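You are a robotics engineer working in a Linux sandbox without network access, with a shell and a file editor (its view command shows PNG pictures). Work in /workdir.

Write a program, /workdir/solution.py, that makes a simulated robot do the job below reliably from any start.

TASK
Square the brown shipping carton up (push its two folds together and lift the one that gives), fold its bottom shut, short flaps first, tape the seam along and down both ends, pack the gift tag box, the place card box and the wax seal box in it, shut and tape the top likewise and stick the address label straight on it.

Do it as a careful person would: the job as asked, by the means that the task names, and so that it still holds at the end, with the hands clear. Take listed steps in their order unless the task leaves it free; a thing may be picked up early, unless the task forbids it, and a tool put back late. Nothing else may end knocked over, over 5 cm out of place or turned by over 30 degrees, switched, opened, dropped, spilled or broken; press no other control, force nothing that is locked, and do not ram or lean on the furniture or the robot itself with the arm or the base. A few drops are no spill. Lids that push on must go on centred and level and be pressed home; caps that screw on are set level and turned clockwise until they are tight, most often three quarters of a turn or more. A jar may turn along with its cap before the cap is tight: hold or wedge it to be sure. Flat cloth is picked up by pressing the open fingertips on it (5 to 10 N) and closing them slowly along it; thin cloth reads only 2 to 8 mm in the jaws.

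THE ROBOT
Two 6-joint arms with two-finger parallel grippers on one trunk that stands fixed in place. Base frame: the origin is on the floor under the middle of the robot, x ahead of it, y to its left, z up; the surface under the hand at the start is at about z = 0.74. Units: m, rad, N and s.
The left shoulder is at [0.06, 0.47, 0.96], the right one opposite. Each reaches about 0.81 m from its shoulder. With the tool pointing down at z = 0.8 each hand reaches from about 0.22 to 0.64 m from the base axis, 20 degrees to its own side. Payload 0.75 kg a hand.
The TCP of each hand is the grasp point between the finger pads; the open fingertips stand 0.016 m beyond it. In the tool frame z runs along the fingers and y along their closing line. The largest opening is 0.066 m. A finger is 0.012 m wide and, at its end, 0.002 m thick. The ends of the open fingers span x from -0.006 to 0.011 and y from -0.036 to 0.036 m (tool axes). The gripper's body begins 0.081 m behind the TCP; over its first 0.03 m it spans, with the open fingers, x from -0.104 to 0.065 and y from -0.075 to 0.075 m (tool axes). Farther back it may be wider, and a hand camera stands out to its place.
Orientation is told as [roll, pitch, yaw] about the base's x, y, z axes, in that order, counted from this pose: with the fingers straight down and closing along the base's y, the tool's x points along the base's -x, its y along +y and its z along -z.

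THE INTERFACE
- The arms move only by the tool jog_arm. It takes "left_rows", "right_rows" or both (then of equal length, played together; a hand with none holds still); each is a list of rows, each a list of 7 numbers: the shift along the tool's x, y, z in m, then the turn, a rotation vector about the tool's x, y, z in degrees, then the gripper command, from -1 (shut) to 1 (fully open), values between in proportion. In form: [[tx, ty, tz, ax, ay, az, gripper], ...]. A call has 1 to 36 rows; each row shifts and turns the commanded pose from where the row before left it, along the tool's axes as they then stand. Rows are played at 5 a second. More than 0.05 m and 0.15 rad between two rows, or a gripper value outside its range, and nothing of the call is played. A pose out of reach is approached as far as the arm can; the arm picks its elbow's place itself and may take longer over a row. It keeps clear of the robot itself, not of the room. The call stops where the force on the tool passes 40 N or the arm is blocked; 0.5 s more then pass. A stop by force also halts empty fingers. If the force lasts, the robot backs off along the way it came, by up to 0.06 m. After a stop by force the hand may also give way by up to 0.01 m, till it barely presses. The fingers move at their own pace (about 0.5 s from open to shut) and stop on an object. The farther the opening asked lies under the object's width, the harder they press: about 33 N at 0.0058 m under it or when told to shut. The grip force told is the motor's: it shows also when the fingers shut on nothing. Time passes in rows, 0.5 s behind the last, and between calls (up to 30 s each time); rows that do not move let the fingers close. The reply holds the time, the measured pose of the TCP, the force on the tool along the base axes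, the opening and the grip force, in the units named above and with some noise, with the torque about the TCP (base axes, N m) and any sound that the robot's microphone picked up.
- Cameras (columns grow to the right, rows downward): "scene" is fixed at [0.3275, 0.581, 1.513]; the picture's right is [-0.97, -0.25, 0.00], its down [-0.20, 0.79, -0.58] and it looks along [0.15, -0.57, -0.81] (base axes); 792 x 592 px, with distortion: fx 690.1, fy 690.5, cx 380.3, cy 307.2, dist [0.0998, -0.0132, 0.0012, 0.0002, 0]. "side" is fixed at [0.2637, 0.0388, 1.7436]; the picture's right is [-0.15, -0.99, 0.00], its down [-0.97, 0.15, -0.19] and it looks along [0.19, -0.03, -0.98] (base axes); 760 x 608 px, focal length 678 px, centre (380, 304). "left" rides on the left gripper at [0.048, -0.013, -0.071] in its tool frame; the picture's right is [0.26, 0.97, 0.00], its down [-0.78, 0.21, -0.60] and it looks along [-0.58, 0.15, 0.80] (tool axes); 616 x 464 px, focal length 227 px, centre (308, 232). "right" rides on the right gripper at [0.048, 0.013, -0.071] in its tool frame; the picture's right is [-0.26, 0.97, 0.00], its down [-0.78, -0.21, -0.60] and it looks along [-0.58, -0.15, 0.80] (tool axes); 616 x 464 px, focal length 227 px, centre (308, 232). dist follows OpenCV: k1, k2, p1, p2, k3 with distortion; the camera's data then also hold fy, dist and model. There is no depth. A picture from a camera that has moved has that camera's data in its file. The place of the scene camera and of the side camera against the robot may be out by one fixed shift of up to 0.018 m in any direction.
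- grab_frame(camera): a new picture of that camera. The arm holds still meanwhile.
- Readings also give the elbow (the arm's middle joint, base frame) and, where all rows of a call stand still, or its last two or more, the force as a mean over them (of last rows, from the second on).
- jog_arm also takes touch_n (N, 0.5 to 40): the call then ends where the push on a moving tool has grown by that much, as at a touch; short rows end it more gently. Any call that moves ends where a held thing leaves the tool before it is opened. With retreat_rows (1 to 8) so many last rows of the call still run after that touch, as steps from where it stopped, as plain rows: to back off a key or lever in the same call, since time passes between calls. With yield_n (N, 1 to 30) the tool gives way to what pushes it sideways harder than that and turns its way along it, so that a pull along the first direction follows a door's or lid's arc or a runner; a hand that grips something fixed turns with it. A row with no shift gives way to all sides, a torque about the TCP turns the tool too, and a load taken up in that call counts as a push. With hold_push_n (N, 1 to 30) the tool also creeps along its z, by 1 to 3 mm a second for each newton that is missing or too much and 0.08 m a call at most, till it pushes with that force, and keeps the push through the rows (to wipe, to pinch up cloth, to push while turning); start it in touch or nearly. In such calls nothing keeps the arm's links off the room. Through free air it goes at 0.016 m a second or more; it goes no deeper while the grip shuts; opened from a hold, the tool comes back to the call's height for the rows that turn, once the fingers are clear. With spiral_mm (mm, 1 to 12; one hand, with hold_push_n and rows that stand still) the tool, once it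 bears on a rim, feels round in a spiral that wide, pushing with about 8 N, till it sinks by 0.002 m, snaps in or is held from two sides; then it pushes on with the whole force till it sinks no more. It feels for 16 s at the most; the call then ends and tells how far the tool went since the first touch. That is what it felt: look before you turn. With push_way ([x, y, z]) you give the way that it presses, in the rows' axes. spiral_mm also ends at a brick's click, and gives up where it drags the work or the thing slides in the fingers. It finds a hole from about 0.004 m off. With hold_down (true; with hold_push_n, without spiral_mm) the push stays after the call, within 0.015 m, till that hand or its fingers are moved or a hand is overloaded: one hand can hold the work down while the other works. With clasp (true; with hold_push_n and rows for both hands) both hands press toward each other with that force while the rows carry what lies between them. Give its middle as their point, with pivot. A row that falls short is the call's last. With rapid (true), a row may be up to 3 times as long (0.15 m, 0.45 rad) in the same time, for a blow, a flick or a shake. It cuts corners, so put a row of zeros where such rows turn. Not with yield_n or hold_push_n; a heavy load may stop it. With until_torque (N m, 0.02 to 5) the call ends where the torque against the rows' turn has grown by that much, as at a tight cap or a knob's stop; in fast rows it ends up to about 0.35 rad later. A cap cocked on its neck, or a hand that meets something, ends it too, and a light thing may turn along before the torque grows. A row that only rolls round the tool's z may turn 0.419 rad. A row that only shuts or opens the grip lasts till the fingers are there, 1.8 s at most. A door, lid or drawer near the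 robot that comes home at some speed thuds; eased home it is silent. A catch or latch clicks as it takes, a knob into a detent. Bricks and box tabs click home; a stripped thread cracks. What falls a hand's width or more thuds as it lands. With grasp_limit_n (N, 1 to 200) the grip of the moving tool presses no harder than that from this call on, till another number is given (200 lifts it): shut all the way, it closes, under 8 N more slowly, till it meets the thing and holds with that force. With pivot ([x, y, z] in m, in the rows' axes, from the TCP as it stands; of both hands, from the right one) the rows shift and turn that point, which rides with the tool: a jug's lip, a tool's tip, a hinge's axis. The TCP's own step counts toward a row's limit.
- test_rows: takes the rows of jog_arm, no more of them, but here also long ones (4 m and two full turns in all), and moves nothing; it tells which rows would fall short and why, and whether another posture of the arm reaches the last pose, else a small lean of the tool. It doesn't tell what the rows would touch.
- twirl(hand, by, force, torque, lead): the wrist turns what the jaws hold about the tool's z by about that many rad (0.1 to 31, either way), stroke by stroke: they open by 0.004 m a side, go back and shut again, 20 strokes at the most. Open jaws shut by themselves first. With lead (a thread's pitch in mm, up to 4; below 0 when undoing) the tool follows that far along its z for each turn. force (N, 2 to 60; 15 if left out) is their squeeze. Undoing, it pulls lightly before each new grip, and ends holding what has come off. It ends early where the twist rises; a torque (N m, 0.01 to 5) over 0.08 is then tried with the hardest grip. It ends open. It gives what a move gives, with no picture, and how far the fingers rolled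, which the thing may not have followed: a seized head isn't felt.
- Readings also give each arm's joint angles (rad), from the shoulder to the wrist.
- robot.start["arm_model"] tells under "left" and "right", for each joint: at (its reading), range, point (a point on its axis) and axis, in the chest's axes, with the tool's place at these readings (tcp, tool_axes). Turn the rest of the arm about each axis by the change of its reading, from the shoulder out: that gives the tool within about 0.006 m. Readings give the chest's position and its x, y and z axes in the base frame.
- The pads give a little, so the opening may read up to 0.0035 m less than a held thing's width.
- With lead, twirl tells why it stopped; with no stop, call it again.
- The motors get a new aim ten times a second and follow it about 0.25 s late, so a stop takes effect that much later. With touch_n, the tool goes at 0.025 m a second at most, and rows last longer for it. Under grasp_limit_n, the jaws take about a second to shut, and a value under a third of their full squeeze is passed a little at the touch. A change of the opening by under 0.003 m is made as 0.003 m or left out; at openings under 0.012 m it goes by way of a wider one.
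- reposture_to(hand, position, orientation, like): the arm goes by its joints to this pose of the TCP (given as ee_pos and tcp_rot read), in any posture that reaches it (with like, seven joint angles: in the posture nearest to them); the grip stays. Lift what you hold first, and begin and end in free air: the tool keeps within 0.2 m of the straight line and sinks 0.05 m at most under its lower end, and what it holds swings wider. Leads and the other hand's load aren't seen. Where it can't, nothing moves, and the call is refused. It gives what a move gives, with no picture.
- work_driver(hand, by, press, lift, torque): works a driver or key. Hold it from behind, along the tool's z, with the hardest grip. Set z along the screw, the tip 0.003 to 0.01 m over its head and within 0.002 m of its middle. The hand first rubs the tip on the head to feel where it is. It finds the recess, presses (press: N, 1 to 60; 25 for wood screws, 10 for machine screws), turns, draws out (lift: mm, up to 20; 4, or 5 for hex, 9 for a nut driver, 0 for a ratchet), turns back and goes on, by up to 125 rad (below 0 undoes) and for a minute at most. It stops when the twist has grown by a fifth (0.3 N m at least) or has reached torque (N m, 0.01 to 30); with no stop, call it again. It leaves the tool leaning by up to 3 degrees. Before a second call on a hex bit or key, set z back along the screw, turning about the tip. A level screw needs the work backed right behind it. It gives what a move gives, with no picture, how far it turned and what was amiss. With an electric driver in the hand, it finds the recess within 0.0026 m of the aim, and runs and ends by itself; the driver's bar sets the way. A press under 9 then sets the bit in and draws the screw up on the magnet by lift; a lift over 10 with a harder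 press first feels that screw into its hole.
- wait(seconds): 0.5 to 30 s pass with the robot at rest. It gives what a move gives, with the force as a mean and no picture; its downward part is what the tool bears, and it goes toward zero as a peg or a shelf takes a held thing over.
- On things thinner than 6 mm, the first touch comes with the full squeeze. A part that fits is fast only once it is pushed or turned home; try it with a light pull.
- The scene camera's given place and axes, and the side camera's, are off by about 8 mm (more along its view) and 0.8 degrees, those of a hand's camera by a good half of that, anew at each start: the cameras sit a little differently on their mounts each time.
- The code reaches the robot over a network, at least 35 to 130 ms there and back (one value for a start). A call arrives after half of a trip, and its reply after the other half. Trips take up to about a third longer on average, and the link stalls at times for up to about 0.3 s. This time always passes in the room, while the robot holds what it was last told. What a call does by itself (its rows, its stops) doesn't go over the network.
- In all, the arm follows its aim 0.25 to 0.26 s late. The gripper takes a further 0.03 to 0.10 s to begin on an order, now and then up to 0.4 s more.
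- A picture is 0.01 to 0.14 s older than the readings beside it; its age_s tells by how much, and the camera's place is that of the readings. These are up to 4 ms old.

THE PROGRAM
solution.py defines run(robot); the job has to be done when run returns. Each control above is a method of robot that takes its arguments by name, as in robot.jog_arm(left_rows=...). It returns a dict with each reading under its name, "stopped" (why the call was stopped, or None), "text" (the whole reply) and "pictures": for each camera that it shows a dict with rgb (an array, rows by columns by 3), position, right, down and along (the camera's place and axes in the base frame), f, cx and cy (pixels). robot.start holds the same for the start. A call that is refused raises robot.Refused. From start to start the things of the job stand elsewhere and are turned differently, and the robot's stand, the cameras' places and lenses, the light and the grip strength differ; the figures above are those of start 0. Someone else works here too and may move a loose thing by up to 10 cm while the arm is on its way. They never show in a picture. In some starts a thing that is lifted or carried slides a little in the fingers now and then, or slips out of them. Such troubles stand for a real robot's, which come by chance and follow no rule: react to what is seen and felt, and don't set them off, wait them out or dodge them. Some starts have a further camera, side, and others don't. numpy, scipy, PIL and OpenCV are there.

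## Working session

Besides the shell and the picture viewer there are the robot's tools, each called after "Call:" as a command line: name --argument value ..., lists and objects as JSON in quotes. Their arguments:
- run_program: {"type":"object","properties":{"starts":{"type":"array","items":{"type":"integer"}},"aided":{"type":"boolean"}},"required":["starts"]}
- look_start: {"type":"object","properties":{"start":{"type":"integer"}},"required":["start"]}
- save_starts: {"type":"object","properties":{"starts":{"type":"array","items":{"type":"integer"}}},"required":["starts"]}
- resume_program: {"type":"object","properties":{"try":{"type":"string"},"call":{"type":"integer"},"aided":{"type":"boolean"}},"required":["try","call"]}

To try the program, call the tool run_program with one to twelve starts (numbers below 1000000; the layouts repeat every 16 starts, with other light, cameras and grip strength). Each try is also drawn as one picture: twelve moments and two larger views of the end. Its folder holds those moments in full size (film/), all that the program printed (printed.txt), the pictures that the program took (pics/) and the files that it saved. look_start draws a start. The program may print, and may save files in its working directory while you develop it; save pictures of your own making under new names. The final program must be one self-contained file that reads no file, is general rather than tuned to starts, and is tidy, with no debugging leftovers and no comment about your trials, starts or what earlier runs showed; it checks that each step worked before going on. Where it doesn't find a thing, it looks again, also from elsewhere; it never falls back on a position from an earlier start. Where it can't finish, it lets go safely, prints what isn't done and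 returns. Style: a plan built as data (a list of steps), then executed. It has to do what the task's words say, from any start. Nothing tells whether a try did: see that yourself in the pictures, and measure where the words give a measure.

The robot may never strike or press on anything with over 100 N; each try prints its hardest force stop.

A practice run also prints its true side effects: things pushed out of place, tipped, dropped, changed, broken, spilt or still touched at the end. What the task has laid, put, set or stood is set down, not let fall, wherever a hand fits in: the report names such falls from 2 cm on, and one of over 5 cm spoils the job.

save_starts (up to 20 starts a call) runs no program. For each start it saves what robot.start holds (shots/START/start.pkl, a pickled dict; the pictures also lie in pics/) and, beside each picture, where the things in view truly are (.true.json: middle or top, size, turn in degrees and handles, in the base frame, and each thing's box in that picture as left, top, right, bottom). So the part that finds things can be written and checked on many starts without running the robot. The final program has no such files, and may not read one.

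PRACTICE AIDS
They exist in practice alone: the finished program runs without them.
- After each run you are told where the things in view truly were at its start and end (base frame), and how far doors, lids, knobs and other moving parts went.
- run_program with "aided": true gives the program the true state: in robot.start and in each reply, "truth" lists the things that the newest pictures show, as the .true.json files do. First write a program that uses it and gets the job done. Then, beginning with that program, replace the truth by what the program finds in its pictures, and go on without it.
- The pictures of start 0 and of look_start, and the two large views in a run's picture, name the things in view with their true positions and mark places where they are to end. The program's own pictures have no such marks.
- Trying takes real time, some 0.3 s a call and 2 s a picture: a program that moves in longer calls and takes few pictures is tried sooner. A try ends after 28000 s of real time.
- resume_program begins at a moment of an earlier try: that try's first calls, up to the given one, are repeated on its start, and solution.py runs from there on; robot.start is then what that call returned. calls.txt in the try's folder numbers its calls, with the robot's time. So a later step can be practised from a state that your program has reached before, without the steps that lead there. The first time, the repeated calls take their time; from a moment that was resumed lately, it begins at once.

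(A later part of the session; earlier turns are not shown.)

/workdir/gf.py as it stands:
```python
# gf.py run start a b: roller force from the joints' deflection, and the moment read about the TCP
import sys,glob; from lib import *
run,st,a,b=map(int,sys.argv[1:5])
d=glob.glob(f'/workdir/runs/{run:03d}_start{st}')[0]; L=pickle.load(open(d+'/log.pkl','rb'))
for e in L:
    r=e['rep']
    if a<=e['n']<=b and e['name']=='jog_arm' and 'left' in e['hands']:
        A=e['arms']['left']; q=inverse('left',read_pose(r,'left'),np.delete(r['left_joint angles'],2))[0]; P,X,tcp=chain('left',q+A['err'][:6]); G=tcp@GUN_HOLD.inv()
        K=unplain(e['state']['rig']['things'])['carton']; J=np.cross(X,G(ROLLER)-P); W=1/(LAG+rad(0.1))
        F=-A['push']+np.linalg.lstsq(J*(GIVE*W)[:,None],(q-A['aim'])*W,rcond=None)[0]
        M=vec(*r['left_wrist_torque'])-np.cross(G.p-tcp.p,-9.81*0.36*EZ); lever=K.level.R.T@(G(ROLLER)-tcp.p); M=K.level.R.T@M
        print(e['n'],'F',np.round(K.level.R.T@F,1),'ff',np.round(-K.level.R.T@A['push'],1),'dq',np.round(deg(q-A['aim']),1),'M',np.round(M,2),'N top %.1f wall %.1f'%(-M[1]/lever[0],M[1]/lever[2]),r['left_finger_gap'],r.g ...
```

```bash
cd /workdir && cat src/z_dev.py; cat e.py; cat e_ns.py; python3 dn.py runs/086_start* runs/082_start* 2>&1 | tail -70
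```

```text
# ---- dev harness
import os, sys, pickle, time
np.set_printoptions(precision=4, suppress=True, linewidth=200)
LOG=[]; TRUTH={}; NCALL=[0]
def short(n): return n.replace('brown shipping carton','C').replace(' ','_')
class Spy:
    def __init__(s,robot): s._r=robot; s.start=robot.start; s.Refused=robot.Refused; s.rig=None; s.note(robot.start)
    def note(s,rep):
        for t in rep.get('truth',[]): TRUTH[short(t['name'])]=dict(t,call=NCALL[0])
    def __getattr__(s,name):
        def f(**kw):
            rep=getattr(s._r,name)(**kw); NCALL[0]+=1; s.note(rep)
            if rep['stopped']: print(f'[{NCALL[0]}] STOP',rep['stopped'][:110])
            extra=[l for l in rep['text'].split('\n') if not l.startswith(('stops so far','t:','left_','right_','chest','left joints','right joints','stopped','taken'))]
            if extra: print(f'[{NCALL[0]}]   >>',extra)
            LOG.append(dict(n=NCALL[0],name=name,state=state(s.rig) if s.rig else None,kw={k:v for k,v in kw.items() if not k.endswith('_rows')},hands=[k[:-5] for k in kw if k.endswith('_rows')],
                rep={k:v for k,v in rep.items() if k!='pictures'},
                cams={k:{a:b for a,b in c.items() if a!='rgb'} for k,c in rep.get('pictures',{}).items()},
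                arms={h:dict(aim=a.aim.copy(),trend=a.trend.copy(),bias=a.bias.copy(),cmd=(a.command.p,a.command.R),err=a.error.copy(),load=a.load,push=a.push.copy()) for h,a in s.rig.arms.items()} if s.rig else None))
            for k,c in rep.get('pictures',{}).items():
                os.makedirs('im',exist_ok=True); cv2.imwrite(f'im/{NCALL[0]:03d}_{k}.png',np.asarray(c['rgb'])[...,::-1])
            return rep
        return f
def plain(o):
    if isinstance(o,Arm): return {'@':'ArmRef','hand':o.hand}
    if type(o).__name__ in globals() and hasattr(o,'__dict__'): return {'@':type(o).__name__,**{k:plain(v) for k,v in o.__dict__.items()}}
    if isinstance(o,dict): return {k:plain(v) for k,v in o.items()}
    if isinstance(o,(list,tuple)): return type(o)(plain(v) for v in o)
    return o
def unplain(o,rig=None):
    if isinstance(o,dict):
        if o.get('@')=='ArmRef': return rig.arms[o['hand']]
        if '@' in o:
            x=object.__new__(globals()[o['@']]); x.__dict__.update({k:unplain(v,rig) for k,v in o.items() if k!='@'}); return x
        return {k:unplain(v,rig) for k,v in o.items()}
    if isinstance(o,(list,tuple)): return type(o)(unplain(v,rig) for v in o)
    return o
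def state(rig):
    return pickle.loads(pickle.dumps(dict(n=NCALL[0],truth=TRUTH,arms={h:plain(a.__dict__) for h,a in rig.arms.items()},rig=plain({k:v for k,v in rig.__dict__.items() if k not in('robot','reply','arms','left','right')}))))
def checkpoint(rig,name):
    pickle.dump(state(rig),open(f'ck_{name}.pkl','wb')); print(f'== checkpoint {name} call {NCALL[0]} t={rig.reply.get("t")}')
def restore(robot,path):
    if isinstance(path,tuple):
        import glob
        d=glob.glob(f'/workdir/runs/{path[0]:03d}_'+(f'start{path[2]}' if len(path)>2 else '*'))[0]; e=[e for e in pickle.load(open(d+'/log.pkl','rb')) if e['n']==path[1]][0]
        st=e.get('state')
        if st is None:
            st=pickle.load(open(sorted(glob.glob(d+'/ck_*.pkl'))[0],'rb')); st['n']=e['n']
            for h,a in e['arms'].items(): st['arms'][h].update(aim=a['aim'],trend=a['trend'],bias=a['bias'],command=plain(Pose(*a['cmd'])),push=a['push'],load=a['load'])
    else: st=pickle.load(open(path,'rb'))
    rig=object.__new__(Cell); rig.things={}; rig.doubted=set(); rig.taped=set(); rig.robot=robot; rig.arms={}; rig.reply=robot.start if robot else {}
    for h,d in st['arms'].items():
        a=object.__new__(Arm); a.point=TIP; a.held=[]; a.adrift=a.pinching=False; a.carried=a.grasp=a.lifted=None; a.hold=Pose(); a.__dict__.update(unplain(d)); rig.arms[h]=a
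    rig.left,rig.right=rig.arms['left'],rig.arms['right']; rig.__dict__.update(unplain(st['rig'],rig)); NCALL[0]=st['n']; TRUTH.update(st['truth'])
    if robot and 'left_ee_pos' in robot.start and robot.start.get('t'):
        for a in rig.arms.values(): a.read(robot.start)
    return rig
def say(rig,tag,*arms):
    for a in arms or rig.arms.values():
        p,g=a.pose,a.goal
        print(f"[{NCALL[0]} t={rig.reply['t']}] {tag} {a.hand[0]} tip{np.round(p(TIP),3)} e{np.round((p(TIP)-g(TIP))*1e3,1)} r{np.round(deg(rotvec(p.R@g.R.T)),1)} F{a.force} gap{a.opening}")
def tcarton(tag=''):
    c=TRUTH.get('C_inside'); n=max(v['call'] for v in TRUTH.values())
    print('   ',tag,c['top'],c['yaw'],' '.join(f"{k[2:].replace('_flap','').replace('_bottom','B').replace('_top','T').replace('_wall','W')}={v['now']:.0f}" for k,v in sorted(TRUTH.items()) if 'now' in v and v['call']>=n-1))
def draw(view,blocks,col=(255,0,0),k=1,im=None):
    if im is None: im=cv2.resize(view.rgb[...,::-1],None,fx=k,fy=k,interpolation=cv2.INTER_CUBIC)
    for pose,half in blocks:
        P=pose(CORNERS*half)
        if view.depth(P).min()<0.005: continue
        uv=np.int32(((view.project(P)+0.5)*k-0.5)*16)
        for i in range(8):
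            for j in range(i):
                if np.sum(CORNERS[i]!=CORNERS[j])==1: cv2.line(im,tuple(uv[i]),tuple(uv[j]),col,1,cv2.LINE_AA,4)
    return im
def crop(view,im,centre,size,k=1,out=480):
    uv=(view.project(centre)+0.5)*k; r=size/2*view.f[0]/view.depth(centre)*k
    M=np.array([[out/2/r,0,out/2-uv[0]*out/2/r],[0,out/2/r,out/2-uv[1]*out/2/r]])
    return cv2.warpAffine(im,M,(out,out),flags=cv2.INTER_CUBIC)
def snap(rig,*names):
    return [rig.look(n) for n in names or rig.fixed]
def runplan(cell,first=0,last=99,tries=2):
    for k,(text,step,*args) in enumerate(PLAN):
        if not first<=k<=last: continue
        print(f'--- {k} {text} [call {NCALL[0]} t={cell.reply.get("t")}]'); pickle.dump(state(cell),open(f'ck_{k}.pkl','wb'))
        for n in range(tries):
            try: step(cell,*args); break
            except (Trouble,cell.robot.Refused) as e:
                import traceback; print(f'[{NCALL[0]}] TROUBLE {e} @'+'<'.join(f'{f.name}:{f.lineno}' for f in traceback.extract_tb(sys.exc_info()[2])[:0:-1][:4]))
                if n==tries-1: return False
                with suppress(Trouble,cell.robot.Refused): cell.recover()
    print(f'--- end [call {NCALL[0]} t={cell.reply.get("t")}]'); pickle.dump(state(cell),open(f'ck_end.pkl','wb'))
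    if last>=99: leave(cell)
    return True
def brief(t): return cs(t) if isinstance(t,Carton) else f'{t.name} {np.round(t.pose.p,4)} {deg(t.x[2]):.1f}'
def logged(owner,name,f):
    g=getattr(owner,name) if owner else globals()[name]
    def h(*a,**k):
        r=g(*a,**k); print(f'[{NCALL[0]}]   {name}',f(r,*a)); return r
    setattr(owner,name,h) if owner else globals().__setitem__(name,h)
def trace_on():
    g=Thing.fitted; last=[0]
    def fit(*a,**k): r=g(*a,**k); last[0]=r[1]; (a[0].name=='label') and print(f'[{NCALL[0]}]   label',np.round((a[0].pose.inv()@r[0].pose).p*1e3),round(deg(a[0].pose.gap(r[0].pose)[1]),1),round(r[1],2)); return r
    Thing.fitted=fit
    logged(Cell,'spot',lambda r,c,v,g,*a: f'{brief(r[0])} s={r[1]:.2f} d={np.round((r[0].x[:2]-g[0].x[:2])*1e3)}')
    logged(Cell,'check_hold',lambda r,c,a: f'{np.round(a.hold.p,4)} {np.round(deg(rotvec(a.hold.R@(GUN_HOLD if a.carried=="tape gun" else box_hold(a.carried)).R.T)),1)} gap {a.opening} s={last[0]:.2f}')
    logged(None,'best_site',lambda r,*a: f'{np.round(r[0].x[:2],3)} {deg(r[0].x[2]):.0f} gain {r[1]:.1f}')
    logged(None,'tape_shares',lambda r,*a: f'{np.round(r,2)} tails {tails(*a)}'); logged(None,"seen_inside",lambda r,*a: r)
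    logged(None,'gun_legs',lambda r,*a: f'askew {r[1]:.1f}')
def run(robot):
    sys.stdout=open('out.txt','w',buffering=1)
    spy=Spy(robot)
    rig=restore(spy,RESUME) if RESUME else Cell(spy)
    spy.rig=rig
    try: main(rig)
    except Exception as e:
        import traceback; traceback.print_exc(file=sys.stdout)
    finally: pickle.dump(LOG,open('log.pkl','wb'))
RESUME=None
def ortho(view,origin,a,b,ra,rb,k=3000,grid=0.01):
    A=np.arange(ra[0],ra[1],1/k); B=np.arange(rb[1],rb[0],-1/k)
    P=origin+A[None,:,None]*a+B[:,None,None]*b
    uv=view.project(P).astype(np.float32); im=cv2.remap(np.ascontiguousarray(view.rgb[...,::-1]),uv[...,0],uv[...,1],cv2.INTER_CUBIC)
    if grid:
        ov=im.copy()
        for t in np.arange(np.ceil(ra[0]/grid),ra[1]/grid):
            x=int((t*grid-ra[0])*k); cv2.line(ov,(x,0),(x,im.shape[0]),(255,0,0) if t%5 else (0,0,255),1)
            if t%2==0: cv2.putText(im,f'{t*grid*1000:.0f}',(x-12,12),0,0.4,(0,0,255)); cv2.putText(ov,f'{t*grid*1000:.0f}',(x-12,12),0,0.4,(0,0,255))
        for t in np.arange(np.ceil(rb[0]/grid),rb[1]/grid):
            y=int((rb[1]-t*grid)*k); cv2.line(ov,(0,y),(im.shape[1],y),(255,0,0) if t%5 else (0,0,255),1)
            if t%2==0: cv2.putText(im,f'{t*grid*1000:.0f}',(0,y+4),0,0.4,(0,0,255)); cv2.putText(ov,f'{t*grid*1000:.0f}',(0,y+4),0,0.4,(0,0,255))
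        im=cv2.addWeighted(im,0.7,ov,0.3,0)
    return im

SHOTS=[]
def shot(rig,name,centre,size=0.2,tag='',out=380,flip=False):
    v=rig.look(name); im=crop(v,np.ascontiguousarray(v.rgb[...,::-1]),np.asarray(centre,float),size,1,out)
    if flip: im=np.ascontiguousarray(im[::-1,::-1])
    cv2.putText(im,f'{NCALL[0]} {tag}',(4,16),0,0.5,(0,0,255),2); SHOTS.append(im)
    S=SHOTS+[np.zeros_like(im)]*(-len(SHOTS)%4); cv2.imwrite('shots.png',np.vstack([np.hstack(S[i:i+4]) for i in range(0,len(S),4)])); return v
def lying(x): return level(x)+CARD*EZ
def tilt(d,t): return d*np.sin(rad(t))-EZ*np.cos(rad(t))
def show(views,blocks,centre,size=0.45,tag='',out=380):
    for v in views:
        im=crop(v,draw(v,blocks,k=2),np.asarray(centre,float),size,2,out)
        cv2.putText(im,f'{NCALL[0]} {tag}',(4,16),0,0.5,(0,0,255),2); SHOTS.append(im)
    S=SHOTS+[np.zeros_like(im)]*(-len(SHOTS)%4); cv2.imwrite('shots.png',np.vstack([np.hstack(S[i:i+4]) for i in range(0,len(S),4)]))
def cs(c): return f'{c.stance} {np.round(c.x[:2],4)} {np.round(deg(c.x[2:]),1)}'
def keep(views,name): pickle.dump([plain({k:v for k,v in dict(name=w.name,rgb=w.rgb,f=w.f,c=w.c,dist=w.dist,pose=w.pose,white=w.white).items()}) for w in views],open(f'views_{name}.pkl','wb'))
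def kept(path):
    out=[]
    for d in unplain(pickle.load(open(path,'rb'))): out.append(View(d['name'],dict(rgb=d['rgb'],f=d['f'][0],fy=d['f'][1],cx=d['c'][0],cy=d['c'][1],dist=d['dist']),d['pose'],d['white']))
    return out

def gun_err(cell,tag,c=None,off=vec(0.0055,-0.003,0)):
    g=TRUTH['red_tape_gun']; L=cell.left; P=L.pose@GUN_HOLD.inv(); c=c or cell.carton
    h=vec(*g['handles'][0])-g['centre']; a=lambda v: deg(np.arctan2(v[2],-v@c.u)); d=a(h)-a(P.R@vec(-0.0934,-0.0173,0))
    roller=vec(*g['centre'])+off+P.R@rot(-rad(d)*EZ)@vec(0.1375,-0.0505,0); loc=lambda p: np.round(c.level.R.T@(p-c.top)*1e3).astype(int)
    print(f'[{NCALL[0]}] {tag} lean',round(a(-P.R[:,0])),'+',round(d,1),'roller',loc(P(ROLLER)),loc(roller),'skew',round(g['yaw']-deg(c.x[2])),'F',np.round(c.level.R.T@L.force),'gap',L.opening,'C',TRUTH['C']['centre'][:2],TRUTH['C']['yaw'])
def qs(q): return np.round(deg(q)).astype(int)
def tails(carton,views):
    out=[]
    for k in (1,-1):
        F=[v for v in views if unit(v.pose.p-carton.top-k*END*carton.u)@(k*carton.u)>0.25]
        out.append(max([sum(agreement([v],is_tape,np.array([carton.top+k*END*carton.u-d*EZ for d in np.arange(0.005,0.08,0.01)]))>0.5)*10 for v in F],default=-1))
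    return [int(x) for x in out]
def replay(run,start,last,count=4):
    """The cell and its views as they were at the picture calls that end with call `last`."""
    d=f'/workdir/runs/{run:03d}_start{start}'; L={e['n']:e for e in pickle.load(open(d+'/log.pkl','rb'))}; cell=restore(None,(run,last,start))
    class R:
        def grab_frame(s,camera):
            n=max(n for n in L if n<=last and L[n]['name']=='grab_frame' and camera in L[n]['cams'])
            return dict(pictures={camera:dict(L[n]['cams'][camera],rgb=cv2.imread(f'{d}/im/{n:03d}_{camera}.png')[...,::-1].copy())})
    cell.robot=R(); return cell
def main(cell):
    trace_on(); runplan(cell,tries=3)
def main(cell):
    cell.fixed.pop('side',None)
    trace_on(); runplan(cell,tries=3)
Traceback (most recent call last):
  File "/workdir/dn.py", line 11, in <module>
    for d in sorted(glob.glob(f'runs/{int(run):03d}_start*')):
                                      ~~~^^^^^
ValueError: invalid literal for int() with base 10: 'runs/086_start100'
```

```bash
cd /workdir && ./mk e.py && python3 dn.py 81 82 86 2>&1 | tail -90
```

```text
081/17 221 upt pre [-128    1   -8] [-129    1   -7] post [-111   -8  -38] [-126  -12  -49] lean 27 + 6 ax 6.0 dC [ 0 -2] g 33.2 1 [60, 40]
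081/20 223 upt pre [-128    0   -5] [-127   -2   -5] post [-116   -6  -40] [-127  -10  -51] lean 29 + 5 ax 5.0 dC [ 0 -2] g 33.2 2 [60, 60]
081/24 221 upt pre [-125    0   -4] [-126   -1   -2] post [-116    2  -34] [-124   -3  -41] lean 27 + 4 ax 1.0 dC [1 0] g 33.2 2 [60, 60]
081/25 307 upt pre [-125    4    1] [-127    2    2] post [-112    0  -34] [-125   -5  -45] lean 27 + 5 ax 6.0 dC [ 0 -1] g 32.5 2 [60, 60]
081/25 628 upr pre [-127    3   -4] [-126    2   -4] post [-112   -5  -38] [-125   -8  -51] lean 28 + 6 ax 3.0 dC [ 0 -1] g 33.0 4 [80, 80]
081/28 202 upt pre [-129    0   -6] [-127    3   -4] post [-114   -6  -37] [-123   -7  -51] lean 28 + 6 ax 3.0 dC [0 1] g 24.9 2 [60, 60]
081/28 453 upr pre [-127    2   -3] [-128    0   -4] post [-111   -5  -34] [-123  -11  -51] lean 27 + 7 ax 3.0 dC [0 0] g 25.6 3 [-1, 80]
081/28 530 upr pre [-128    2   -4] [-126    0   -3] post [-111   -6  -35] [-124   -9  -52] lean 28 + 7 ax 2.0 dC [0 0] g 24.7 2 [-1, 80]
081/28 607 upr pre [-130    3   -5] [-127    2   -5] post [-109   -6  -35] [-125  -11  -55] lean 28 + 8 ax 5.0 dC [0 0] g 24.6 3 [-1, 80]
081/30 208 upt pre [-129    3   -4] [-129    0   -8] post [-114   -2  -35] [-126  -11  -51] lean 28 + 7 ax 6.0 dC [ 0 -1] g 29.4 1 [60, 40]
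081/30 459 upr pre [-128    1   -4] [-131    2   -4] post [-113   -2  -35] [-127   -4  -44] lean 27 + 4 ax 1.0 dC [1 0] g 29.2 2 [-1, 80]
081/30 536 upr pre [-126   10   -1] [-129   11   -1] post [-109    1  -34] [-129   -1  -50] lean 27 + 7 ax 0.0 dC [1 0] g 28.8 4 [-1, 80]
081/30 613 upr pre [-123    8    3] [-125    8    5] post [-110   33   -2] [-126   26    2] lean 20 + -1 ax 8.0 dC [  5 -12] g 28.8 0 [-1, 80]
081/31 224 upt pre [-129   -1   -6] [-127    2   -7] post [-117   -5  -41] [-126   -5  -52] lean 29 + 4 ax 6.0 dC [ 0 -2] g 32.5 1 [60, 60]
081/31 476 upr pre [-127    4   -4] [-129    6   -5] post [-113   -2  -36] [-126    1  -49] lean 28 + 5 ax 2.0 dC [0 0] g 32.8 4 [-1, 80]
081/31 555 upr pre [-128    3   -6] [-127    6   -7] post [-114    0  -34] [-127    5  -47] lean 28 + 5 ax 1.0 dC [0 0] g 33.1 4 [-1, 80]
081/31 633 upr pre [-126    2   -4] [-126    5   -4] post [-108    0  -29] [-127    3  -42] lean 26 + 5 ax 2.0 dC [ 1 -7] g 32.9 2 [-1, 80]
082/33 227 upt pre [-130   -3  -11] [-125   -2  -14] post [-111  -12  -40] [-122  -13  -69] lean 28 + 10 ax 4.0 dC [-2  4] g 24.5 2 [60, 20]
082/38 203 upt pre [-129    0   -5] [-129    3   -6] post [-113   -9  -35] [-123   -6  -52] lean 27 + 7 ax 3.0 dC [0 2] g 21.1 1 [60, 0]
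082/38 281 upt pre [-128   -1   -1] [-130    1    0] post [-111   -7  -32] [-124   -7  -46] lean 27 + 5 ax 3.0 dC [-1  1] g 21.0 1 [60, 0]
082/38 359 upt pre [-127   -1   -6] [-133    1   -6] post [-111   -8  -34] [-124   -8  -46] lean 27 + 5 ax 3.0 dC [0 2] g 21.1 0 [60, 0]
082/40 224 upt pre [-129    1   -6] [-128   -3   -4] post [-116   -1  -36] [-127  -11  -41] lean 28 + 3 ax 8.0 dC [-3 -2] g 33.2 1 [60, 40]
082/40 495 upr pre [-129   -2   -8] [-130   -2   -7] post [-115   -4  -37] [-128   -6  -46] lean 27 + 4 ax 2.0 dC [ 1 -1] g 33.3 1 [80, 80]
082/40 576 upr pre [-128    3   -7] [-129    5   -5] post [-113    0  -35] [-128   -1  -45] lean 27 + 4 ax 2.0 dC [ 0 -3] g 33.3 2 [80, 50]
082/41 243 upt pre [-127    0   -9] [-124   -5   -5] post [-114   -4  -43] [-124  -10  -53] lean 28 + 4 ax 3.0 dC [0 0] g 33.1 2 [60, 60]
082/41 552 upr pre [-126    8   -4] [-125   10   -5] post [-107   -3  -37] [-125   -5  -52] lean 28 + 7 ax 5.0 dC [-1 -6] g 33.0 4 [80, 80]
082/44 203 upt pre [-129    1   -5] [-129   -2   -9] post [-115   -4  -36] [-125   -8  -55] lean 27 + 7 ax 2.0 dC [-1  3] g 25.4 1 [60, 10]
082/44 281 upt pre [-123    0    3] [-120   -2    6] post [-94  -7  -3] [-75 -11  16] lean 21 + -7 ax 2.0 dC [0 9] g 25.2 1 [60, 30]
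082/44 546 upr pre [-128   -2   -3] [-131    0   -8] post [-108  -11  -33] [-126   -8  -56] lean 27 + 9 ax 3.0 dC [0 0] g 25.0 1 [80, 80]
082/46 209 upt pre [-129   -1   -6] [-126   -4    1] post [-115   -5  -37] [-127  -12  -49] lean 27 + 5 ax 4.0 dC [0 0] g 24.9 1 [60, 40]
082/46 457 upr pre [-128    4   -3] [-126    1    4] post [-116   27   -7] [-121   19    6] lean 21 + -4 ax 8.0 dC [ 1 -6] g 25.1 0 [80, 20]
082/46 537 upr pre [-130   -3   -8] [-130   -6   -4] post [-111  -12  -36] [-127  -15  -51] lean 27 + 6 ax 1.0 dC [0 1] g 24.8 1 [80, 60]
082/46 614 upr pre [-132   -5  -10] [-132   -7   -4] post [-114  -11  -38] [-125  -15  -48] lean 27 + 5 ax 2.0 dC [-1  1] g 25.2 1 [80, 60]
082/47 225 upt pre [-126    2   -1] [-122    4    7] post [-91  -6  -2] [-76  -4  15] lean 20 + -6 ax 6.0 dC [-1  8] g 33.2 1 [40, 0]
082/47 305 upt pre [-128   -3   -8] [-128   -3   -4] post [-116   -8  -40] [-127  -10  -48] lean 28 + 3 ax 7.0 dC [ 0 -1] g 33.1 2 [60, 60]
082/47 565 upr pre [-129    0   -5] [-127    4   -6] post [-113   -8  -37] [-128   -8  -54] lean 28 + 6 ax 1.0 dC [ 1 -1] g 32.8 4 [80, 80]
082/52 224 upt pre [-127    1   -2] [-130    0   -1] post [-115   -2  -35] [-123    0  -44] lean 28 + 4 ax 1.0 dC [0 1] g 32.7 2 [60, 40]
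082/52 495 upr pre [-128   -3   -5] [-128    3   -7] post [-115   -8  -39] [-125   -3  -49] lean 28 + 4 ax 2.0 dC [ 0 -1] g 32.8 4 [80, 80]
086/101 201 upt pre [-126   -1    3] [-124    2    0] post [-111   -6  -31] [-124   -8  -54] lean 26 + 9 ax 4.0 dC [0 2] g 22.2 1 [60, 20]
086/101 274 upt pre [-125   -1    3] [-124   -1    0] post [-110   -5  -31] [-124   -8  -57] lean 26 + 10 ax 4.0 dC [-1  4] g 22.3 1 [60, 40]
086/102 185 upt pre [-126    0    5] [-125   -2    3] post [-107   18    4] [-120   -6    8] lean 20 + -1 ax 16.0 dC [19 -8] g 33.0 0 [60, 0]
086/102 259 upt pre [-125    2    7] [-121    3    8] post [-112   20    3] [-125    9    5] lean 20 + -1 ax 17.0 dC [ 10 -11] g 33.0 0 [60, 0]
086/102 333 upt pre [-126   -1    4] [-129   -1    6] post [-90  -6   1] [-82  -6  16] lean 20 + -5 ax 14.0 dC [5 4] g 32.9 1 [60, 0]
086/103 185 upt pre [-126   -2    2] [-126   -6   -2] post [-110  -10  -33] [-131  -20  -59] lean 27 + 11 ax 3.0 dC [0 0] g 20.5 0 [60, 0]
086/103 258 upt pre [-126    0    4] [-125   -1   -2] post [-110  -10  -32] [-130  -16  -60] lean 26 + 11 ax 2.0 dC [0 0] g 20.2 0 [60, 0]
086/103 331 upt pre [-126   -1    4] [-124   -3    0] post [-109  -10  -31] [-130  -15  -61] lean 26 + 12 ax 2.0 dC [0 0] g 20.2 1 [60, 20]
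086/104 229 upt pre [-126    0    4] [-131   -2    4] post [-110   -5  -29] [-125  -13  -41] lean 26 + 6 ax 8.0 dC [-4  2] g 24.3 0 [40, 0]
086/104 302 upt pre [-126    1    5] [-135   -7    5] post [-110   -7  -29] [-126  -21  -39] lean 26 + 5 ax 10.0 dC [1 1] g 23.9 0 [40, 0]
086/106 196 upt pre [-125    0    8] [-124    1    4] post [-113   -2  -29] [-125   -3  -49] lean 26 + 7 ax 1.0 dC [ 0 -1] g 21.8 0 [60, 0]
086/106 269 upt pre [-127    2    6] [-125    3    2] post [-112   -6  -31] [-124   -2  -52] lean 26 + 8 ax -1.0 dC [-1  0] g 21.9 1 [60, 40]
086/106 502 upr pre [-128    2    1] [-132    2   -4] post [-108   -7  -28] [-124   -9  -50] lean 26 + 9 ax 2.0 dC [0 0] g 22.0 1 [80, 60]
086/108 185 upt pre [-127    0    3] [-125   -3   -3] post [-114   -6  -33] [-124  -13  -50] lean 27 + 5 ax 4.0 dC [ 1 -1] g 33.0 1 [60, 40]
086/108 259 upt pre [-126   -2    2] [-124   -1   -2] post [-112   -7  -33] [-127  -11  -51] lean 27 + 6 ax 5.0 dC [ 1 -3] g 32.9 2 [60, 60]
086/108 332 upt pre [-129    1   -1] [-126   -2   -8] post [-114   -6  -35] [-123  -13  -56] lean 28 + 6 ax 6.0 dC [1 0] g 33.2 1 [60, 60]
086/109 257 upt pre [-127    1    4] [-128    0   -4] post [-113   -4  -31] [-129   -6  -56] lean 26 + 9 ax 2.0 dC [0 0] g 20.9 0 [60, 0]
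086/96 185 upt pre [-126   -1    5] [-131   -6    3] post [-114   -1  -33] [-125   -8  -41] lean 27 + 4 ax 2.0 dC [0 0] g 33.0 0 [0, 0]
086/96 258 upt pre [-126    1    6] [-135    0    6] post [-115   -2  -32] [-130   -4  -39] lean 27 + 3 ax 3.0 dC [0 0] g 32.9 2 [0, 60]
086/96 331 upt pre [-126    1    7] [-135   -2    8] post [-107   14   -1] [-112   10    5] lean 20 + -2 ax 7.0 dC [0 0] g 33.4 0 [0, 60]
086/97 211 upt pre [-127    1    2] [-126    1    4] post [-113   -6  -35] [-126  -11  -48] lean 27 + 5 ax 6.0 dC [ 1 -1] g 33.7 1 [40, 40]
086/97 484 upr pre [-128    2    2] [-132   -2    4] post [-109   -6  -32] [-124  -13  -35] lean 26 + 2 ax 3.0 dC [ 1 -4] g 32.9 0 [60, 20]
086/98 207 upt pre [-127   -1    5] [-123    2    3] post [-114   -5  -33] [-123   -5  -48] lean 27 + 6 ax 3.0 dC [ 0 -1] g 26.2 2 [60, 60]
086/98 429 upr pre [-127    0    4] [-125    6   -1] post [-111   -7  -32] [-125   -7  -50] lean 27 + 7 ax 3.0 dC [ 1 -7] g 25.7 4 [80, 80]
```

```bash
cd /workdir && python3 gn.py 86 103 178 192; python3 gf.py 86 103 178 192; python3 gn.py 86 108 178 192; python3 gf.py 86 108 178 192
```

```text
183 lean 26 + 1.4 roller read [-126    1   -5] true [-127   -3   -8] axis [2. 0.] C [0.34, 0.022] -74.0 
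184 lean 25 + 1.3 roller read [-126   -2    2] true [-126   -6   -2] axis [2. 1.] C [0.34, 0.022] -74.0 
185 lean 27 + 10.7 roller read [-110  -10  -33] true [-131  -20  -59] axis [3. 1.] C [0.34, 0.022] -74.0 
186 lean 34 + 10.5 roller read [-110  -10  -27] true [-134  -18  -50] axis [-0. -0.] C [0.34, 0.022] -74.0 
187 lean 40 + 10.7 roller read [-111   -8  -30] true [-138  -16  -50] axis [-1.  0.] C [0.34, 0.022] -74.0 snap
188 lean 48 + 10.7 roller read [-139   -1  -32] true [-169   -9  -48] axis [1. 2.] C [0.34, 0.022] -74.0 
189 lean 41 + 10.2 roller read [-129    0  114] true [-153   -4   94] axis [ 2. -2.] C [0.34, 0.022] -74.0 
191 lean 22 + 11.7 roller read [ 18  96 117] true [ 6 81 85] axis [28. -0.] C [0.34, 0.022] -74.0 
183 F [ 23.9  14.9 -16.5] ff [0. 0. 0.] dq [ 0.2  1.1 -0.3 -0.3  0.3 -0.3] M [-0.2   0.01 -0.11] N top -0.1 wall -0.1 0.022 
184 F [ 6.7  5.6 -3.1] ff [0. 0. 0.] dq [-0.4 -0.2 -0.2 -0.6 -0.9  0.4] M [ 0.19 -0.01  0.14] N top 0.1 wall 0.1 0.022 
185 F [ 22.9  17.4 -20.5] ff [-10.   0.   2.] dq [ 0.5 -0.1  0.1 -1.6 -1.   0.1] M [-0.09  0.48 -0.2 ] N top -3.2 wall -4.3 0.0245 
186 F [-4.  -1.1  2.4] ff [-7.  -0.   1.4] dq [ 0.8 -0.5  0.1 -0.9 -0.8  1.2] M [0.15 0.34 0.04] N top -2.5 wall -2.6 0.0246 
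187 F [ 1.6  3.5 -3. ] ff [-7.  -0.   1.4] dq [ 0.5 -0.   0.2 -0.5 -0.9  1.3] M [0.12 0.24 0.07] N top -2.0 wall -1.7 0.0246 snap
188 F [-0.3 -0.1 -0.2] ff [0. 0. 0.] dq [-0.1 -0.5 -0.1  0.2 -0.3 -0.1] M [ 0.1  -0.15 -0.2 ] N top 1.5 wall 0.9 0.0246 
189 F [ 5.3  5.  -6.6] ff [0. 0. 0.] dq [-0.5 -0.6  0.2  0.4 -0.6 -0.2] M [ 0.13 -0.15 -0.21] N top 1.3 wall 1.0 0.0244 
191 F [-1.6 -0.6  0.3] ff [0. 0. 0.] dq [-0.2 -0.3  0.1 -0.1 -0.3 -0.4] M [-0.23 -0.07 -0.2 ] N top 0.5 wall 0.8 0.0244 
183 lean 27 + 0.4 roller read [-128    4   -4] true [-126    0   -9] axis [ 3. -0.] C [0.306, 0.035] -75.0 rip
184 lean 25 + 0.3 roller read [-127    0    3] true [-125   -3   -3] axis [ 3. -0.] C [0.306, 0.034] -75.0 
185 lean 27 + 5.4 roller read [-114   -6  -33] true [-124  -13  -50] axis [4. 1.] C [0.307, 0.033] -75.0 rip
186 lean 34 + 5.9 roller read [-114   -6  -28] true [-123  -12  -46] axis [ 2. -1.] C [0.307, 0.037] -75.0 
187 lean 40 + 6.1 roller read [-114   -5  -31] true [-124  -12  -47] axis [ 1. -0.] C [0.307, 0.039] -75.0 
188 lean 45 + 6.5 roller read [-114   -2  -31] true [-127  -12  -47] axis [2. 0.] C [0.31, 0.04] -75.0 snap
189 lean 47 + 6.3 roller read [-134    0  -28] true [-144  -10  -43] axis [1. 1.] C [0.309, 0.042] -75.0 
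190 lean 40 + 6.6 roller read [-126   -1  116] true [-135   -9   99] axis [ 3. -1.] C [0.309, 0.042] -75.0 
192 lean 21 + 7.3 roller read [ 20 103 119] true [18 93 97] axis [29.  0.] C [0.309, 0.042] -75.0 
183 F [  9.1   4.9 -10.4] ff [0. 0. 0.] dq [ 0.   0.9 -0.5  0.5  0.5 -1.6] M [-0.2   0.2  -0.13] N top -1.3 wall -1.8 0.0218 rip
184 F [-16.   -8.8   7.5] ff [0. 0. 0.] dq [ 0.1 -0.3 -0.2  0.2  0.  -0.8] M [0.14 0.27 0.11] N top -1.8 wall -2.5 0.0218 
185 F [-17.1  -5.6   2.6] ff [-10.   0.   2.] dq [ 0.6 -0.4  0.1 -0.2 -0.5 -1.4] M [-0.04  0.73 -0.33] N top -4.9 wall -6.4 0.0228 rip
186 F [-17.6  -8.1  12. ] ff [-7.  -0.   1.4] dq [ 0.9 -0.6  0.3 -0.3  0.   0.6] M [0.17 0.63 0.23] N top -4.7 wall -4.8 0.023 
187 F [-1.5  1.8 -3. ] ff [-7.  -0.   1.4] dq [ 0.3 -0.1  0.1  0.  -0.5  0.5] M [0.08 0.58 0.03] N top -4.9 wall -4.0 0.023 
188 F [ 1.2  3.5 -2.6] ff [-7.  -0.   1.4] dq [ 0.2  0.   0.3 -0.4 -0.1  1.6] M [-0.03  0.52 -0.08] N top -4.9 wall -3.4 0.023 snap
189 F [1.4 0.8 5.7] ff [0. 0. 0.] dq [ 0.  -0.5 -0.1 -0.7 -0.5  1.7] M [0.13 0.11 0.11] N top -1.1 wall -0.7 0.023 
190 F [3.9 1.8 0.7] ff [0. 0. 0.] dq [ 0.1 -0.7  0.3 -0.3 -0.2  1.4] M [ 0.1  -0.09 -0.14] N top 0.7 wall 0.6 0.023 
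192 F [3.  1.8 0.5] ff [0. 0. 0.] dq [-0.  -0.2  0.1 -0.4 -0.1  0.9] M [-0.27  0.01 -0.09] N top -0.0 wall -0.1 0.023 
```

```bash
cd /workdir && cat src/d_models.py
```

```text
# ---------------------------------------------------------------- colours

def is_card(f):
    return (f[..., 1] < -0.05) & (f[..., 1] > -0.33) & (f[..., 2] > 0.08) & (f[..., 2] - f[..., 1] > 0.2)


def is_tape(f):
    return (f[..., 2] > 0.42) & (f[..., 1] < -0.12) & (f[..., 2] > -1.25 * f[..., 1])


def is_carton(f):
    return is_card(f) | is_tape(f)


def is_red(f):
    return (f[..., 1] < -0.33) & (f[..., 2] < -0.4 * f[..., 1]) & (f[..., 2] > -0.08)


def is_amber(f):
    return (f[..., 1] < -0.15) & (f[..., 2] > 0.28) & (f[..., 2] > -1.1 * f[..., 1])


def is_dark(f):
    return (f[..., 0] < -0.45) & (np.abs(f[..., 1]) < 0.13) & (f[..., 2] < 0.08) & (f[..., 2] > -0.3)


def is_white(f):
    return (f[..., 0] > -0.3) & (np.abs(f[..., 1]) < 0.1) & (np.abs(f[..., 2]) < 0.12)


def tint(f, hue):
    """How strongly a colour shows that hue: about 1 on it, 0 on grey and on other hues."""
    along, across = f[..., 1:] @ hue / (hue @ hue), f[..., 1:] @ (hue[::-1] * (1, -1)) / (hue @ hue)
    return np.maximum(0, along - 2 * np.maximum(0, np.abs(across) - 0.12 * along))


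def red_edge(inner, outer):
    return is_red(inner) & ~is_red(outer)


def amber_edge(inner, outer):
    return is_amber(inner) & (outer[..., 2] - outer[..., 1] < 0.6 * (inner[..., 2] - inner[..., 1]))


def card_edge(inner, outer):
    return is_carton(inner) & ((outer[..., 2] - outer[..., 1] < 0.16) | ((outer[..., 1] < -0.36) & ~is_tape(outer)))


def dark_edge(inner, outer):
    return is_dark(inner) & ((outer[..., 0] - inner[..., 0] > 0.4) | (np.abs(outer[..., 1]) > 0.2))


def white_edge(inner, outer):
    return is_white(inner) & ((inner[..., 0] - outer[..., 0] > 0.35) | (norm(outer[..., 1:] - inner[..., 1:], axis=-1) > 0.15))


# ---------------------------------------------------------------- fitting models to pictures

CORNERS = np.array([[x, y, z] for x in (-1, 1) for y in (-1, 1) for z in (-1, 1)], float)
NEAR, WIDE = (0.01, 0.005, 0.003), (0.02, 0.01, 0.005, 0.003)       # how far edges are sought, round by round


def span(x, y, z):
    """The block, a pose and half sizes, between so much and so much on each axis."""
    low, high = np.array([x, y, z], float).T
    return Pose((low + high) / 2), (high - low) / 2


def placed(pose, blocks):
    return [(pose @ p, half) for p, half in blocks]


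def corners(blocks):
    return [pose(CORNERS * half) for pose, half in blocks]


def surface(blocks, step):
    """Points spread over the middle planes of flat blocks."""
    def spread(half):
        return np.linspace(-half + 0.003, half - 0.003, max(2, round(2 * half / step)))

    return np.vstack([pose(table_grid(spread(half[0]), spread(half[1]), 0).reshape(-1, 3)) for pose, half in blocks])


def drum(radius, *heights):
    """The corners of a disc or a cylinder about the z axis."""
    return np.array([radius * heading(a) + z * EZ for z in heights for a in np.arange(0, 2 * np.pi, np.pi / 16)])


def level(x):
    """The frame on the table at x[:2], turned by x[2]."""
    return Pose(vec(x[0], x[1], TABLE), rot(x[2] * EZ))


def outline(view, solids, step):
    """Points on the outline that convex solids show together. Each lies between two of their corners, counted through
    all solids: returns these, how far between them, and the place and the outward normal in the picture."""
    mask, ends, parts, first = view.hidden.copy(), [np.zeros((0, 2), int)], [np.zeros(0)], 0
    for solid in solids:
        if view.depth(solid).min() > 0.005:
            hull = view.cover(solid, mask)
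            hull = np.r_[hull, hull[0]]
            way = np.r_[0, np.cumsum(norm(np.diff(solid[hull], axis=0), axis=1))]
            edge, part = np.divmod(np.interp(np.arange(step / 2, way[-1], step), way, np.arange(len(hull))), 1)
            ends.append(first + np.column_stack([hull[edge.astype(int)], hull[edge.astype(int) + 1]]))
            parts.append(part)
        first += len(solid)
    ends, parts, points = np.vstack(ends), np.concatenate(parts)[:, None], np.vstack(solids)
    a, b = points[ends[:, 0]], points[ends[:, 1]]
    uv = view.project(a + parts * (b - a))
    along = view.project(a + (parts + 0.01) * (b - a)) - uv
    n = along[:, ::-1] * (1, -1) / (norm(along, axis=1, keepdims=True) + 1e-12)
    free = view.inside(uv, 4) & (view.sample(uv + 2 * n, mask) + view.sample(uv + 4 * n, mask) + view.sample(uv - 3 * n, view.hidden) == 0)
    return ends[free], parts[free], uv[free], n[free]


def edge_marks(view, uv, n, reach, gate):
    """Which of these edge points are found in the picture, and where. gate(inner, outer) tells an edge by its colours."""
    d, f, seen = view.profile(uv, n, reach + 2.5, view.stack)
    seen &= view.sample(uv[:, None] + d[None, :, None] * n[:, None], view.hidden) == 0
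    good = gate(f[:, :-10, :3], f[:, 10:, :3]) & seen[:, :-10] & seen[:, 10:]
    slope = norm(f[:, 6:-4, 3:] - f[:, 4:-6, 3:], axis=-1)
    off, height = peak(d[5:-5], slope * good / (1 + (d[5:-5] / (1.5 * reach)) ** 2))
    return height > 4, uv + off[:, None] * n


def fit_outline(views, model, x0, spread, reaches, step):
    """Fits model(x), a list of (gate, convex solids), to the views. Returns x and the share of its outline that was found."""
    x, spread, marks = np.array(x0, float), np.asarray(spread) + 1e-6, []

    def misses(x):
        points = [np.vstack(solids) for _, solids in model(x)]
        return np.concatenate([((view.project(points[k][ends[:, 0]] * (1 - parts) + points[k][ends[:, 1]] * parts) - uv) * n).sum(1) / px
                               for view, k, ends, parts, uv, n, px in marks])

    for reach in reaches:
        marks, offered = [], 8
        for k, (gate, solids) in enumerate(model(x)):
            for view in views:
                ends, parts, uv, n = outline(view, solids, step)
                if len(ends):
                    px = float(np.clip(round(reach * view.f[0] / np.median(view.depth(np.vstack(solids)[ends[:, 0]]))), 2, 30))
                    found, uv = edge_marks(view, uv, n, px, gate)
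                    marks.append((view, k, ends[found], parts[found], uv[found], n[found], max(0.6, px / 5)))
                    offered += len(ends)
        if sum(len(mark[2]) for mark in marks) < 8:
            return np.array(x0, float), 0.0
        x = x0 + least_squares(lambda y: np.r_[0.6 * soften(misses(x0 + y * spread)), y], (x - x0) / spread, max_nfev=15).x * spread
    return x, np.sum(np.abs(misses(x)) < 1.5) / offered


def agreement(views, test, points):
    """For each point, the mean over the views of: 1 where its colour passes the test, 0 where it is unseen, else -0.3."""
    total = 0
    for view in views:
        if test not in view.maps:
            view.maps[test] = cv2.GaussianBlur(np.float32((1.3 * test(view.stack[..., :3]) - 0.3) * (view.hidden == 0)), (0, 0), 1.5)
        uv = view.project(points)
        total = total + view.sample(uv, view.maps[test]) * view.inside(uv) * (view.depth(points) > 0.02)
    return total / len(views)


def coverage(views, test, solids):
    """By how many square metres the colours that pass the test outweigh the others where the solids show."""
    total = 0.0
    for view in views:
        shown = view.behind(solids).hidden > view.hidden
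        total += (2.0 * test(view.stack[shown][:, :3]) - 1).sum() * (view.depth(np.vstack(solids)).mean() / view.f[0]) ** 2
    return total


def search(views, patches, places, yaws):
    """For each yaw, the score and the place and yaw near it at which patches, [(colour test, points)], fall best on their colours."""
    def best(places, yaw):
        scores = np.mean([agreement(views, test, places[:, None] + points @ rot(yaw * EZ).T).mean(1) for test, points in patches], 0)
        return scores.max(), np.r_[places[scores.argmax(), :2], yaw]

    for score, x in sorted((best(places, yaw) for yaw in yaws), key=lambda found: -found[0])[:6]:
        for size in (1, 0.5, 0.25):
            shifts = np.arange(-2, 3) * 0.008 * size
            near = table_grid(x[0] + shifts, x[1] + shifts, TABLE).reshape(-1, 3)
            score, x = max((best(near, x[2] + k * rad(6) * size) for k in (0, -1, 1)), key=lambda found: found[0])
        yield score, x


def find(views, guesses, places):
    """Looks for a thing, in any of the guessed states, at these places. Returns the best fit and its support."""
    found = [(score, guess.at(x)) for guess in guesses for score, x in search(views, guess.patches(), places, guess.yaws)]
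    return max((thing.fitted(views, WIDE) for _, thing in sorted(found, key=lambda f: -f[0])[:6]), key=lambda fit: fit[1])


# ---------------------------------------------------------------- the carton

LENGTH, WIDTH, HEIGHT, CARD, FLAP = 0.21, 0.15, 0.091, 0.0035, 0.076
END, SQUARE = LENGTH / 2 + CARD, np.pi / 2


def carton_blocks(pose, shear, flaps):
    """The carton's walls and flaps. Its frame lies in the middle of the first wall's inner face: x toward the second
    wall, y along the creases, z into the carton. shear is 90 degrees when square; flaps[end][wall] is 0 for a flap in
    line with its wall and 90 degrees for a shut one."""
    side = WIDTH * vec(np.cos(shear), 0, np.sin(shear))
    creases = [-LENGTH / 2 * EX, LENGTH / 2 * EX, LENGTH / 2 * EX + side, -LENGTH / 2 * EX + side]
    blocks = []
    for k in range(4):
        a, b = creases[k], creases[(k + 1) % 4]
        x = unit(b - a)
        z = vec(-x[2], 0, x[0])
        wall = pose @ Pose((a + b) / 2 - CARD / 2 * z, np.column_stack([x, EY, z]))
        wide, high = (LENGTH / 2, HEIGHT / 2) if k % 2 == 0 else (WIDTH / 2, HEIGHT / 2 - 0.004)
        blocks.append((wall, vec(wide, high, CARD / 2)))
        for end, sign in enumerate((-1, 1)):
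            flap = wall @ Pose(sign * high * EY, rot(sign * flaps[end][k] * EX)) @ Pose(sign * FLAP / 2 * EY)
            blocks.append((flap, vec(wide - (0.002 if k % 2 == 0 else 0.005), FLAP / 2, CARD / 2)))
    return blocks


class Carton:
    """Where and how the carton is. It is "lying" on a long wall, "upturned" on its top flaps, "tipped" on a long wall
    with its bottom shut, or "upright". x holds its place, the heading of its length, its shear and the angles of the four
    flaps that are toward the robot or up: lower or near, right, upper or far, and left."""
    name, yaws = "carton", rad(np.arange(-130, -29, 20))

    def __init__(self, stance, x):
        self.stance, self.x = stance, np.r_[x, np.zeros(8 - len(x))]
        self.shear, self.flaps = self.x[3], self.x[4:]
        self.level = level(self.x)                      # on the table, under the lower wall's or the carton's middle
        self.u, self.w = self.level.R[:, 0], self.level.R[:, 1]
        rim = HEIGHT + (FLAP if stance == "upturned" else CARD / 2)
        self.top = self.level.p + (rim + CARD / 2) * EZ
        if stance in ("lying", "tipped"):
            self.pose = self.level + CARD * EZ
        else:
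            half = WIDTH / 2 * vec(np.cos(self.shear), np.sin(self.shear), 0)
            self.pose = self.level @ Pose((rim - HEIGHT / 2) * EZ - half, rot(-SQUARE * EX))

    def at(self, x):
        return Carton(self.stance, np.r_[x[:3], self.x[3:]])

    def sheared(self, degrees):
        return Carton(self.stance, np.r_[self.x[:3], rad(degrees), self.flaps])

    def folded(self, *degrees):
        return Carton(self.stance, np.r_[self.x[:4], rad(degrees)])

    def blocks(self):
        return carton_blocks(self.pose, self.shear, [self.flaps, [SQUARE * (self.stance in ("tipped", "upright"))] * 4])

    def patches(self):
        return [(is_carton, self.level.inv()(surface(self.blocks(), 0.04)))]

    def feet(self):
        """The points on its near side that have to be over the table."""
        return self.level([(k * 0.07, {"lying": -0.125, "tipped": -0.09}.get(self.stance, -0.06), 0) for k in (-1, 1)])

    def hinge(self, k):
        """Standing: the frame in the middle of a flap's crease, with x into the carton and z up."""
        wall, half = self.blocks()[3 * k]
        return Pose(wall(-half[1] * EY), aim(EZ, wall.R[:, 2]))

    def fitted(self, views, reaches=NEAR):
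        """The carton near this one whose outline fits the views best, and how much of its outline was found."""
        loose = np.where(self.flaps > rad(80), 0.01, np.where(self.flaps > rad(20), 0.2, 0.06))
        x, support = fit_outline(views, lambda x: [(card_edge, corners(Carton(self.stance, x).blocks()))], self.x,
                                 np.r_[0.01, 0.01, 0.1, 0.1 if self.shear > rad(8) else 0.02, loose], reaches, 0.008)
        return Carton(self.stance, x), support


# ---------------------------------------------------------------- the other things

class Kind:
    """A rigid thing's parts with the gates of their edges, its patches of colour, its blocks, how high its frame lies and
    how surely so, the turns at which it is sought, its width in the fingers and its mass."""

    def __init__(self, parts=(), patches=(), blocks=(), height=0.0, loose=0.001, yaws=range(-180, 180, 20), width=0.0, mass=0.0):
        self.parts, self.patches, self.blocks, self.height, self.loose = parts, patches, list(blocks), height, loose
        self.yaws, self.width, self.mass = rad(yaws), width, mass


def box_kind(size, hue):
    def is_tinted(f):
        return tint(f, vec(*hue)) > 0.4

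    def tinted_edge(inner, outer):
        return tint(inner, vec(*hue)) > 0.2 + 1.5 * tint(outer, vec(*hue))

    block = (Pose(), vec(*size) / 2)
    filling = np.vstack([surface([(Pose(z * EZ), block[1] - 0.003)], 0.012) for z in (-0.008, 0.008)])
    return Kind([(tinted_edge, corners([block]))], [(is_tinted, filling)], [block], size[2] / 2 + 0.005, 0.004,
                range(-90, 90, 30), size[0] - 0.002, 0.05)


# The gun's frame lies in the middle of its roll, with x toward its nose, y away from its roller and z up as it lies.
ROLLER, ROLLER_RADIUS = vec(0.104, -0.06, 0), 0.0125
HANDLE = span((-0.186, -0.059), (-0.0375, -0.0178), (-0.0135, 0.0135))
GUN = Kind([(red_edge, [drum(0.038, 0.0255)]), (red_edge, corners([HANDLE])), (amber_edge, [drum(0.0538, -0.0255, 0.0255)])],
           [(is_red, drum(0.022, 0.0255)[::4]), (is_red, surface([HANDLE], 0.016))],
           [(Pose(R=rot(rad(a) * EZ)), vec(0.05, 0.021, 0.029)) for a in range(0, 180, 45)]
           + [HANDLE, (Pose((0.025, -0.032, 0), rot(rad(-7.3) * EZ)), vec(0.08, 0.02, 0.029)), (Pose(ROLLER), vec(0.012, 0.012, 0.029))],
           0.029, width=0.021, mass=0.4)

# The feeder's frame lies on the table, with y from the label's free end toward the feeder's back.
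HOUSING, SHEET = span((-0.0595, 0.0595), (-0.049, 0.058), (0, 0.074)), span((-0.025, 0.025), (-0.083, -0.007), (0.0754, 0.0756))
FEEDER = Kind([(dark_edge, corners([HOUSING])), (white_edge, corners([SHEET]))],
              [(is_dark, np.array([(x, y, 0.074) for x in (-0.042, 0, 0.042) for y in (-0.03, 0.008, 0.04) if x or y > 0])),
               (is_white, surface([span((-0.018, 0.018), (-0.046, -0.012), (0.0755, 0.0755))], 0.012))], [HOUSING, SHEET])
NOTHING = Kind()
BOXES = ("gift tag box", "place card box", "wax seal box")
KINDS = {"tape gun": GUN, "label feeder": FEEDER, "board": Kind(blocks=[span((-0.11, 0.11), (-0.11, 0.11), (0, 0.008))]),
         "label": Kind([(white_edge, corners([(Pose(), SHEET[1])]))]),
         "gift tag box": box_kind((0.05, 0.085, 0.032), (-0.25, -0.13)), "place card box": box_kind((0.054, 0.1, 0.03), (0.35, -0.41)),
         "wax seal box": box_kind((0.045, 0.06, 0.036), (0.45, 0.5))}


class Thing:
    """A thing of a kind at a pose."""

    def __init__(self, name, pose=Pose()):
        self.name, self.pose = name, pose
        self.x = np.r_[pose.p[:2], np.arctan2(pose.R[1, 0], pose.R[0, 0])]
        self.level, self.yaws = level(self.x), self.x[2] + KINDS[name].yaws

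    def at(self, x):
        return Thing(self.name, level(x) + KINDS[self.name].height * EZ)

    def blocks(self):
        return placed(self.pose, KINDS[self.name].blocks)

    def patches(self):
        return [(test, points + KINDS[self.name].height * EZ) for test, points in KINDS[self.name].patches]

    def fitted(self, views, reaches=NEAR, spread=None, pivot=np.zeros(3)):
        """The thing near this one whose outline fits the views best, and how much of its outline was found."""
        def moved(x):
            return self.pose @ Pose(x[:3] + pivot, rot(x[3:])) @ Pose(-pivot)

        kind = KINDS[self.name]
        x, support = fit_outline(views, lambda x: [(gate, [moved(x)(solid) for solid in solids]) for gate, solids in kind.parts],
                                 np.zeros(6), (0.01, 0.01, kind.loose, 0, 0, 0.2) if spread is None else spread, reaches, 0.005)
        return Thing(self.name, moved(x)), support
```

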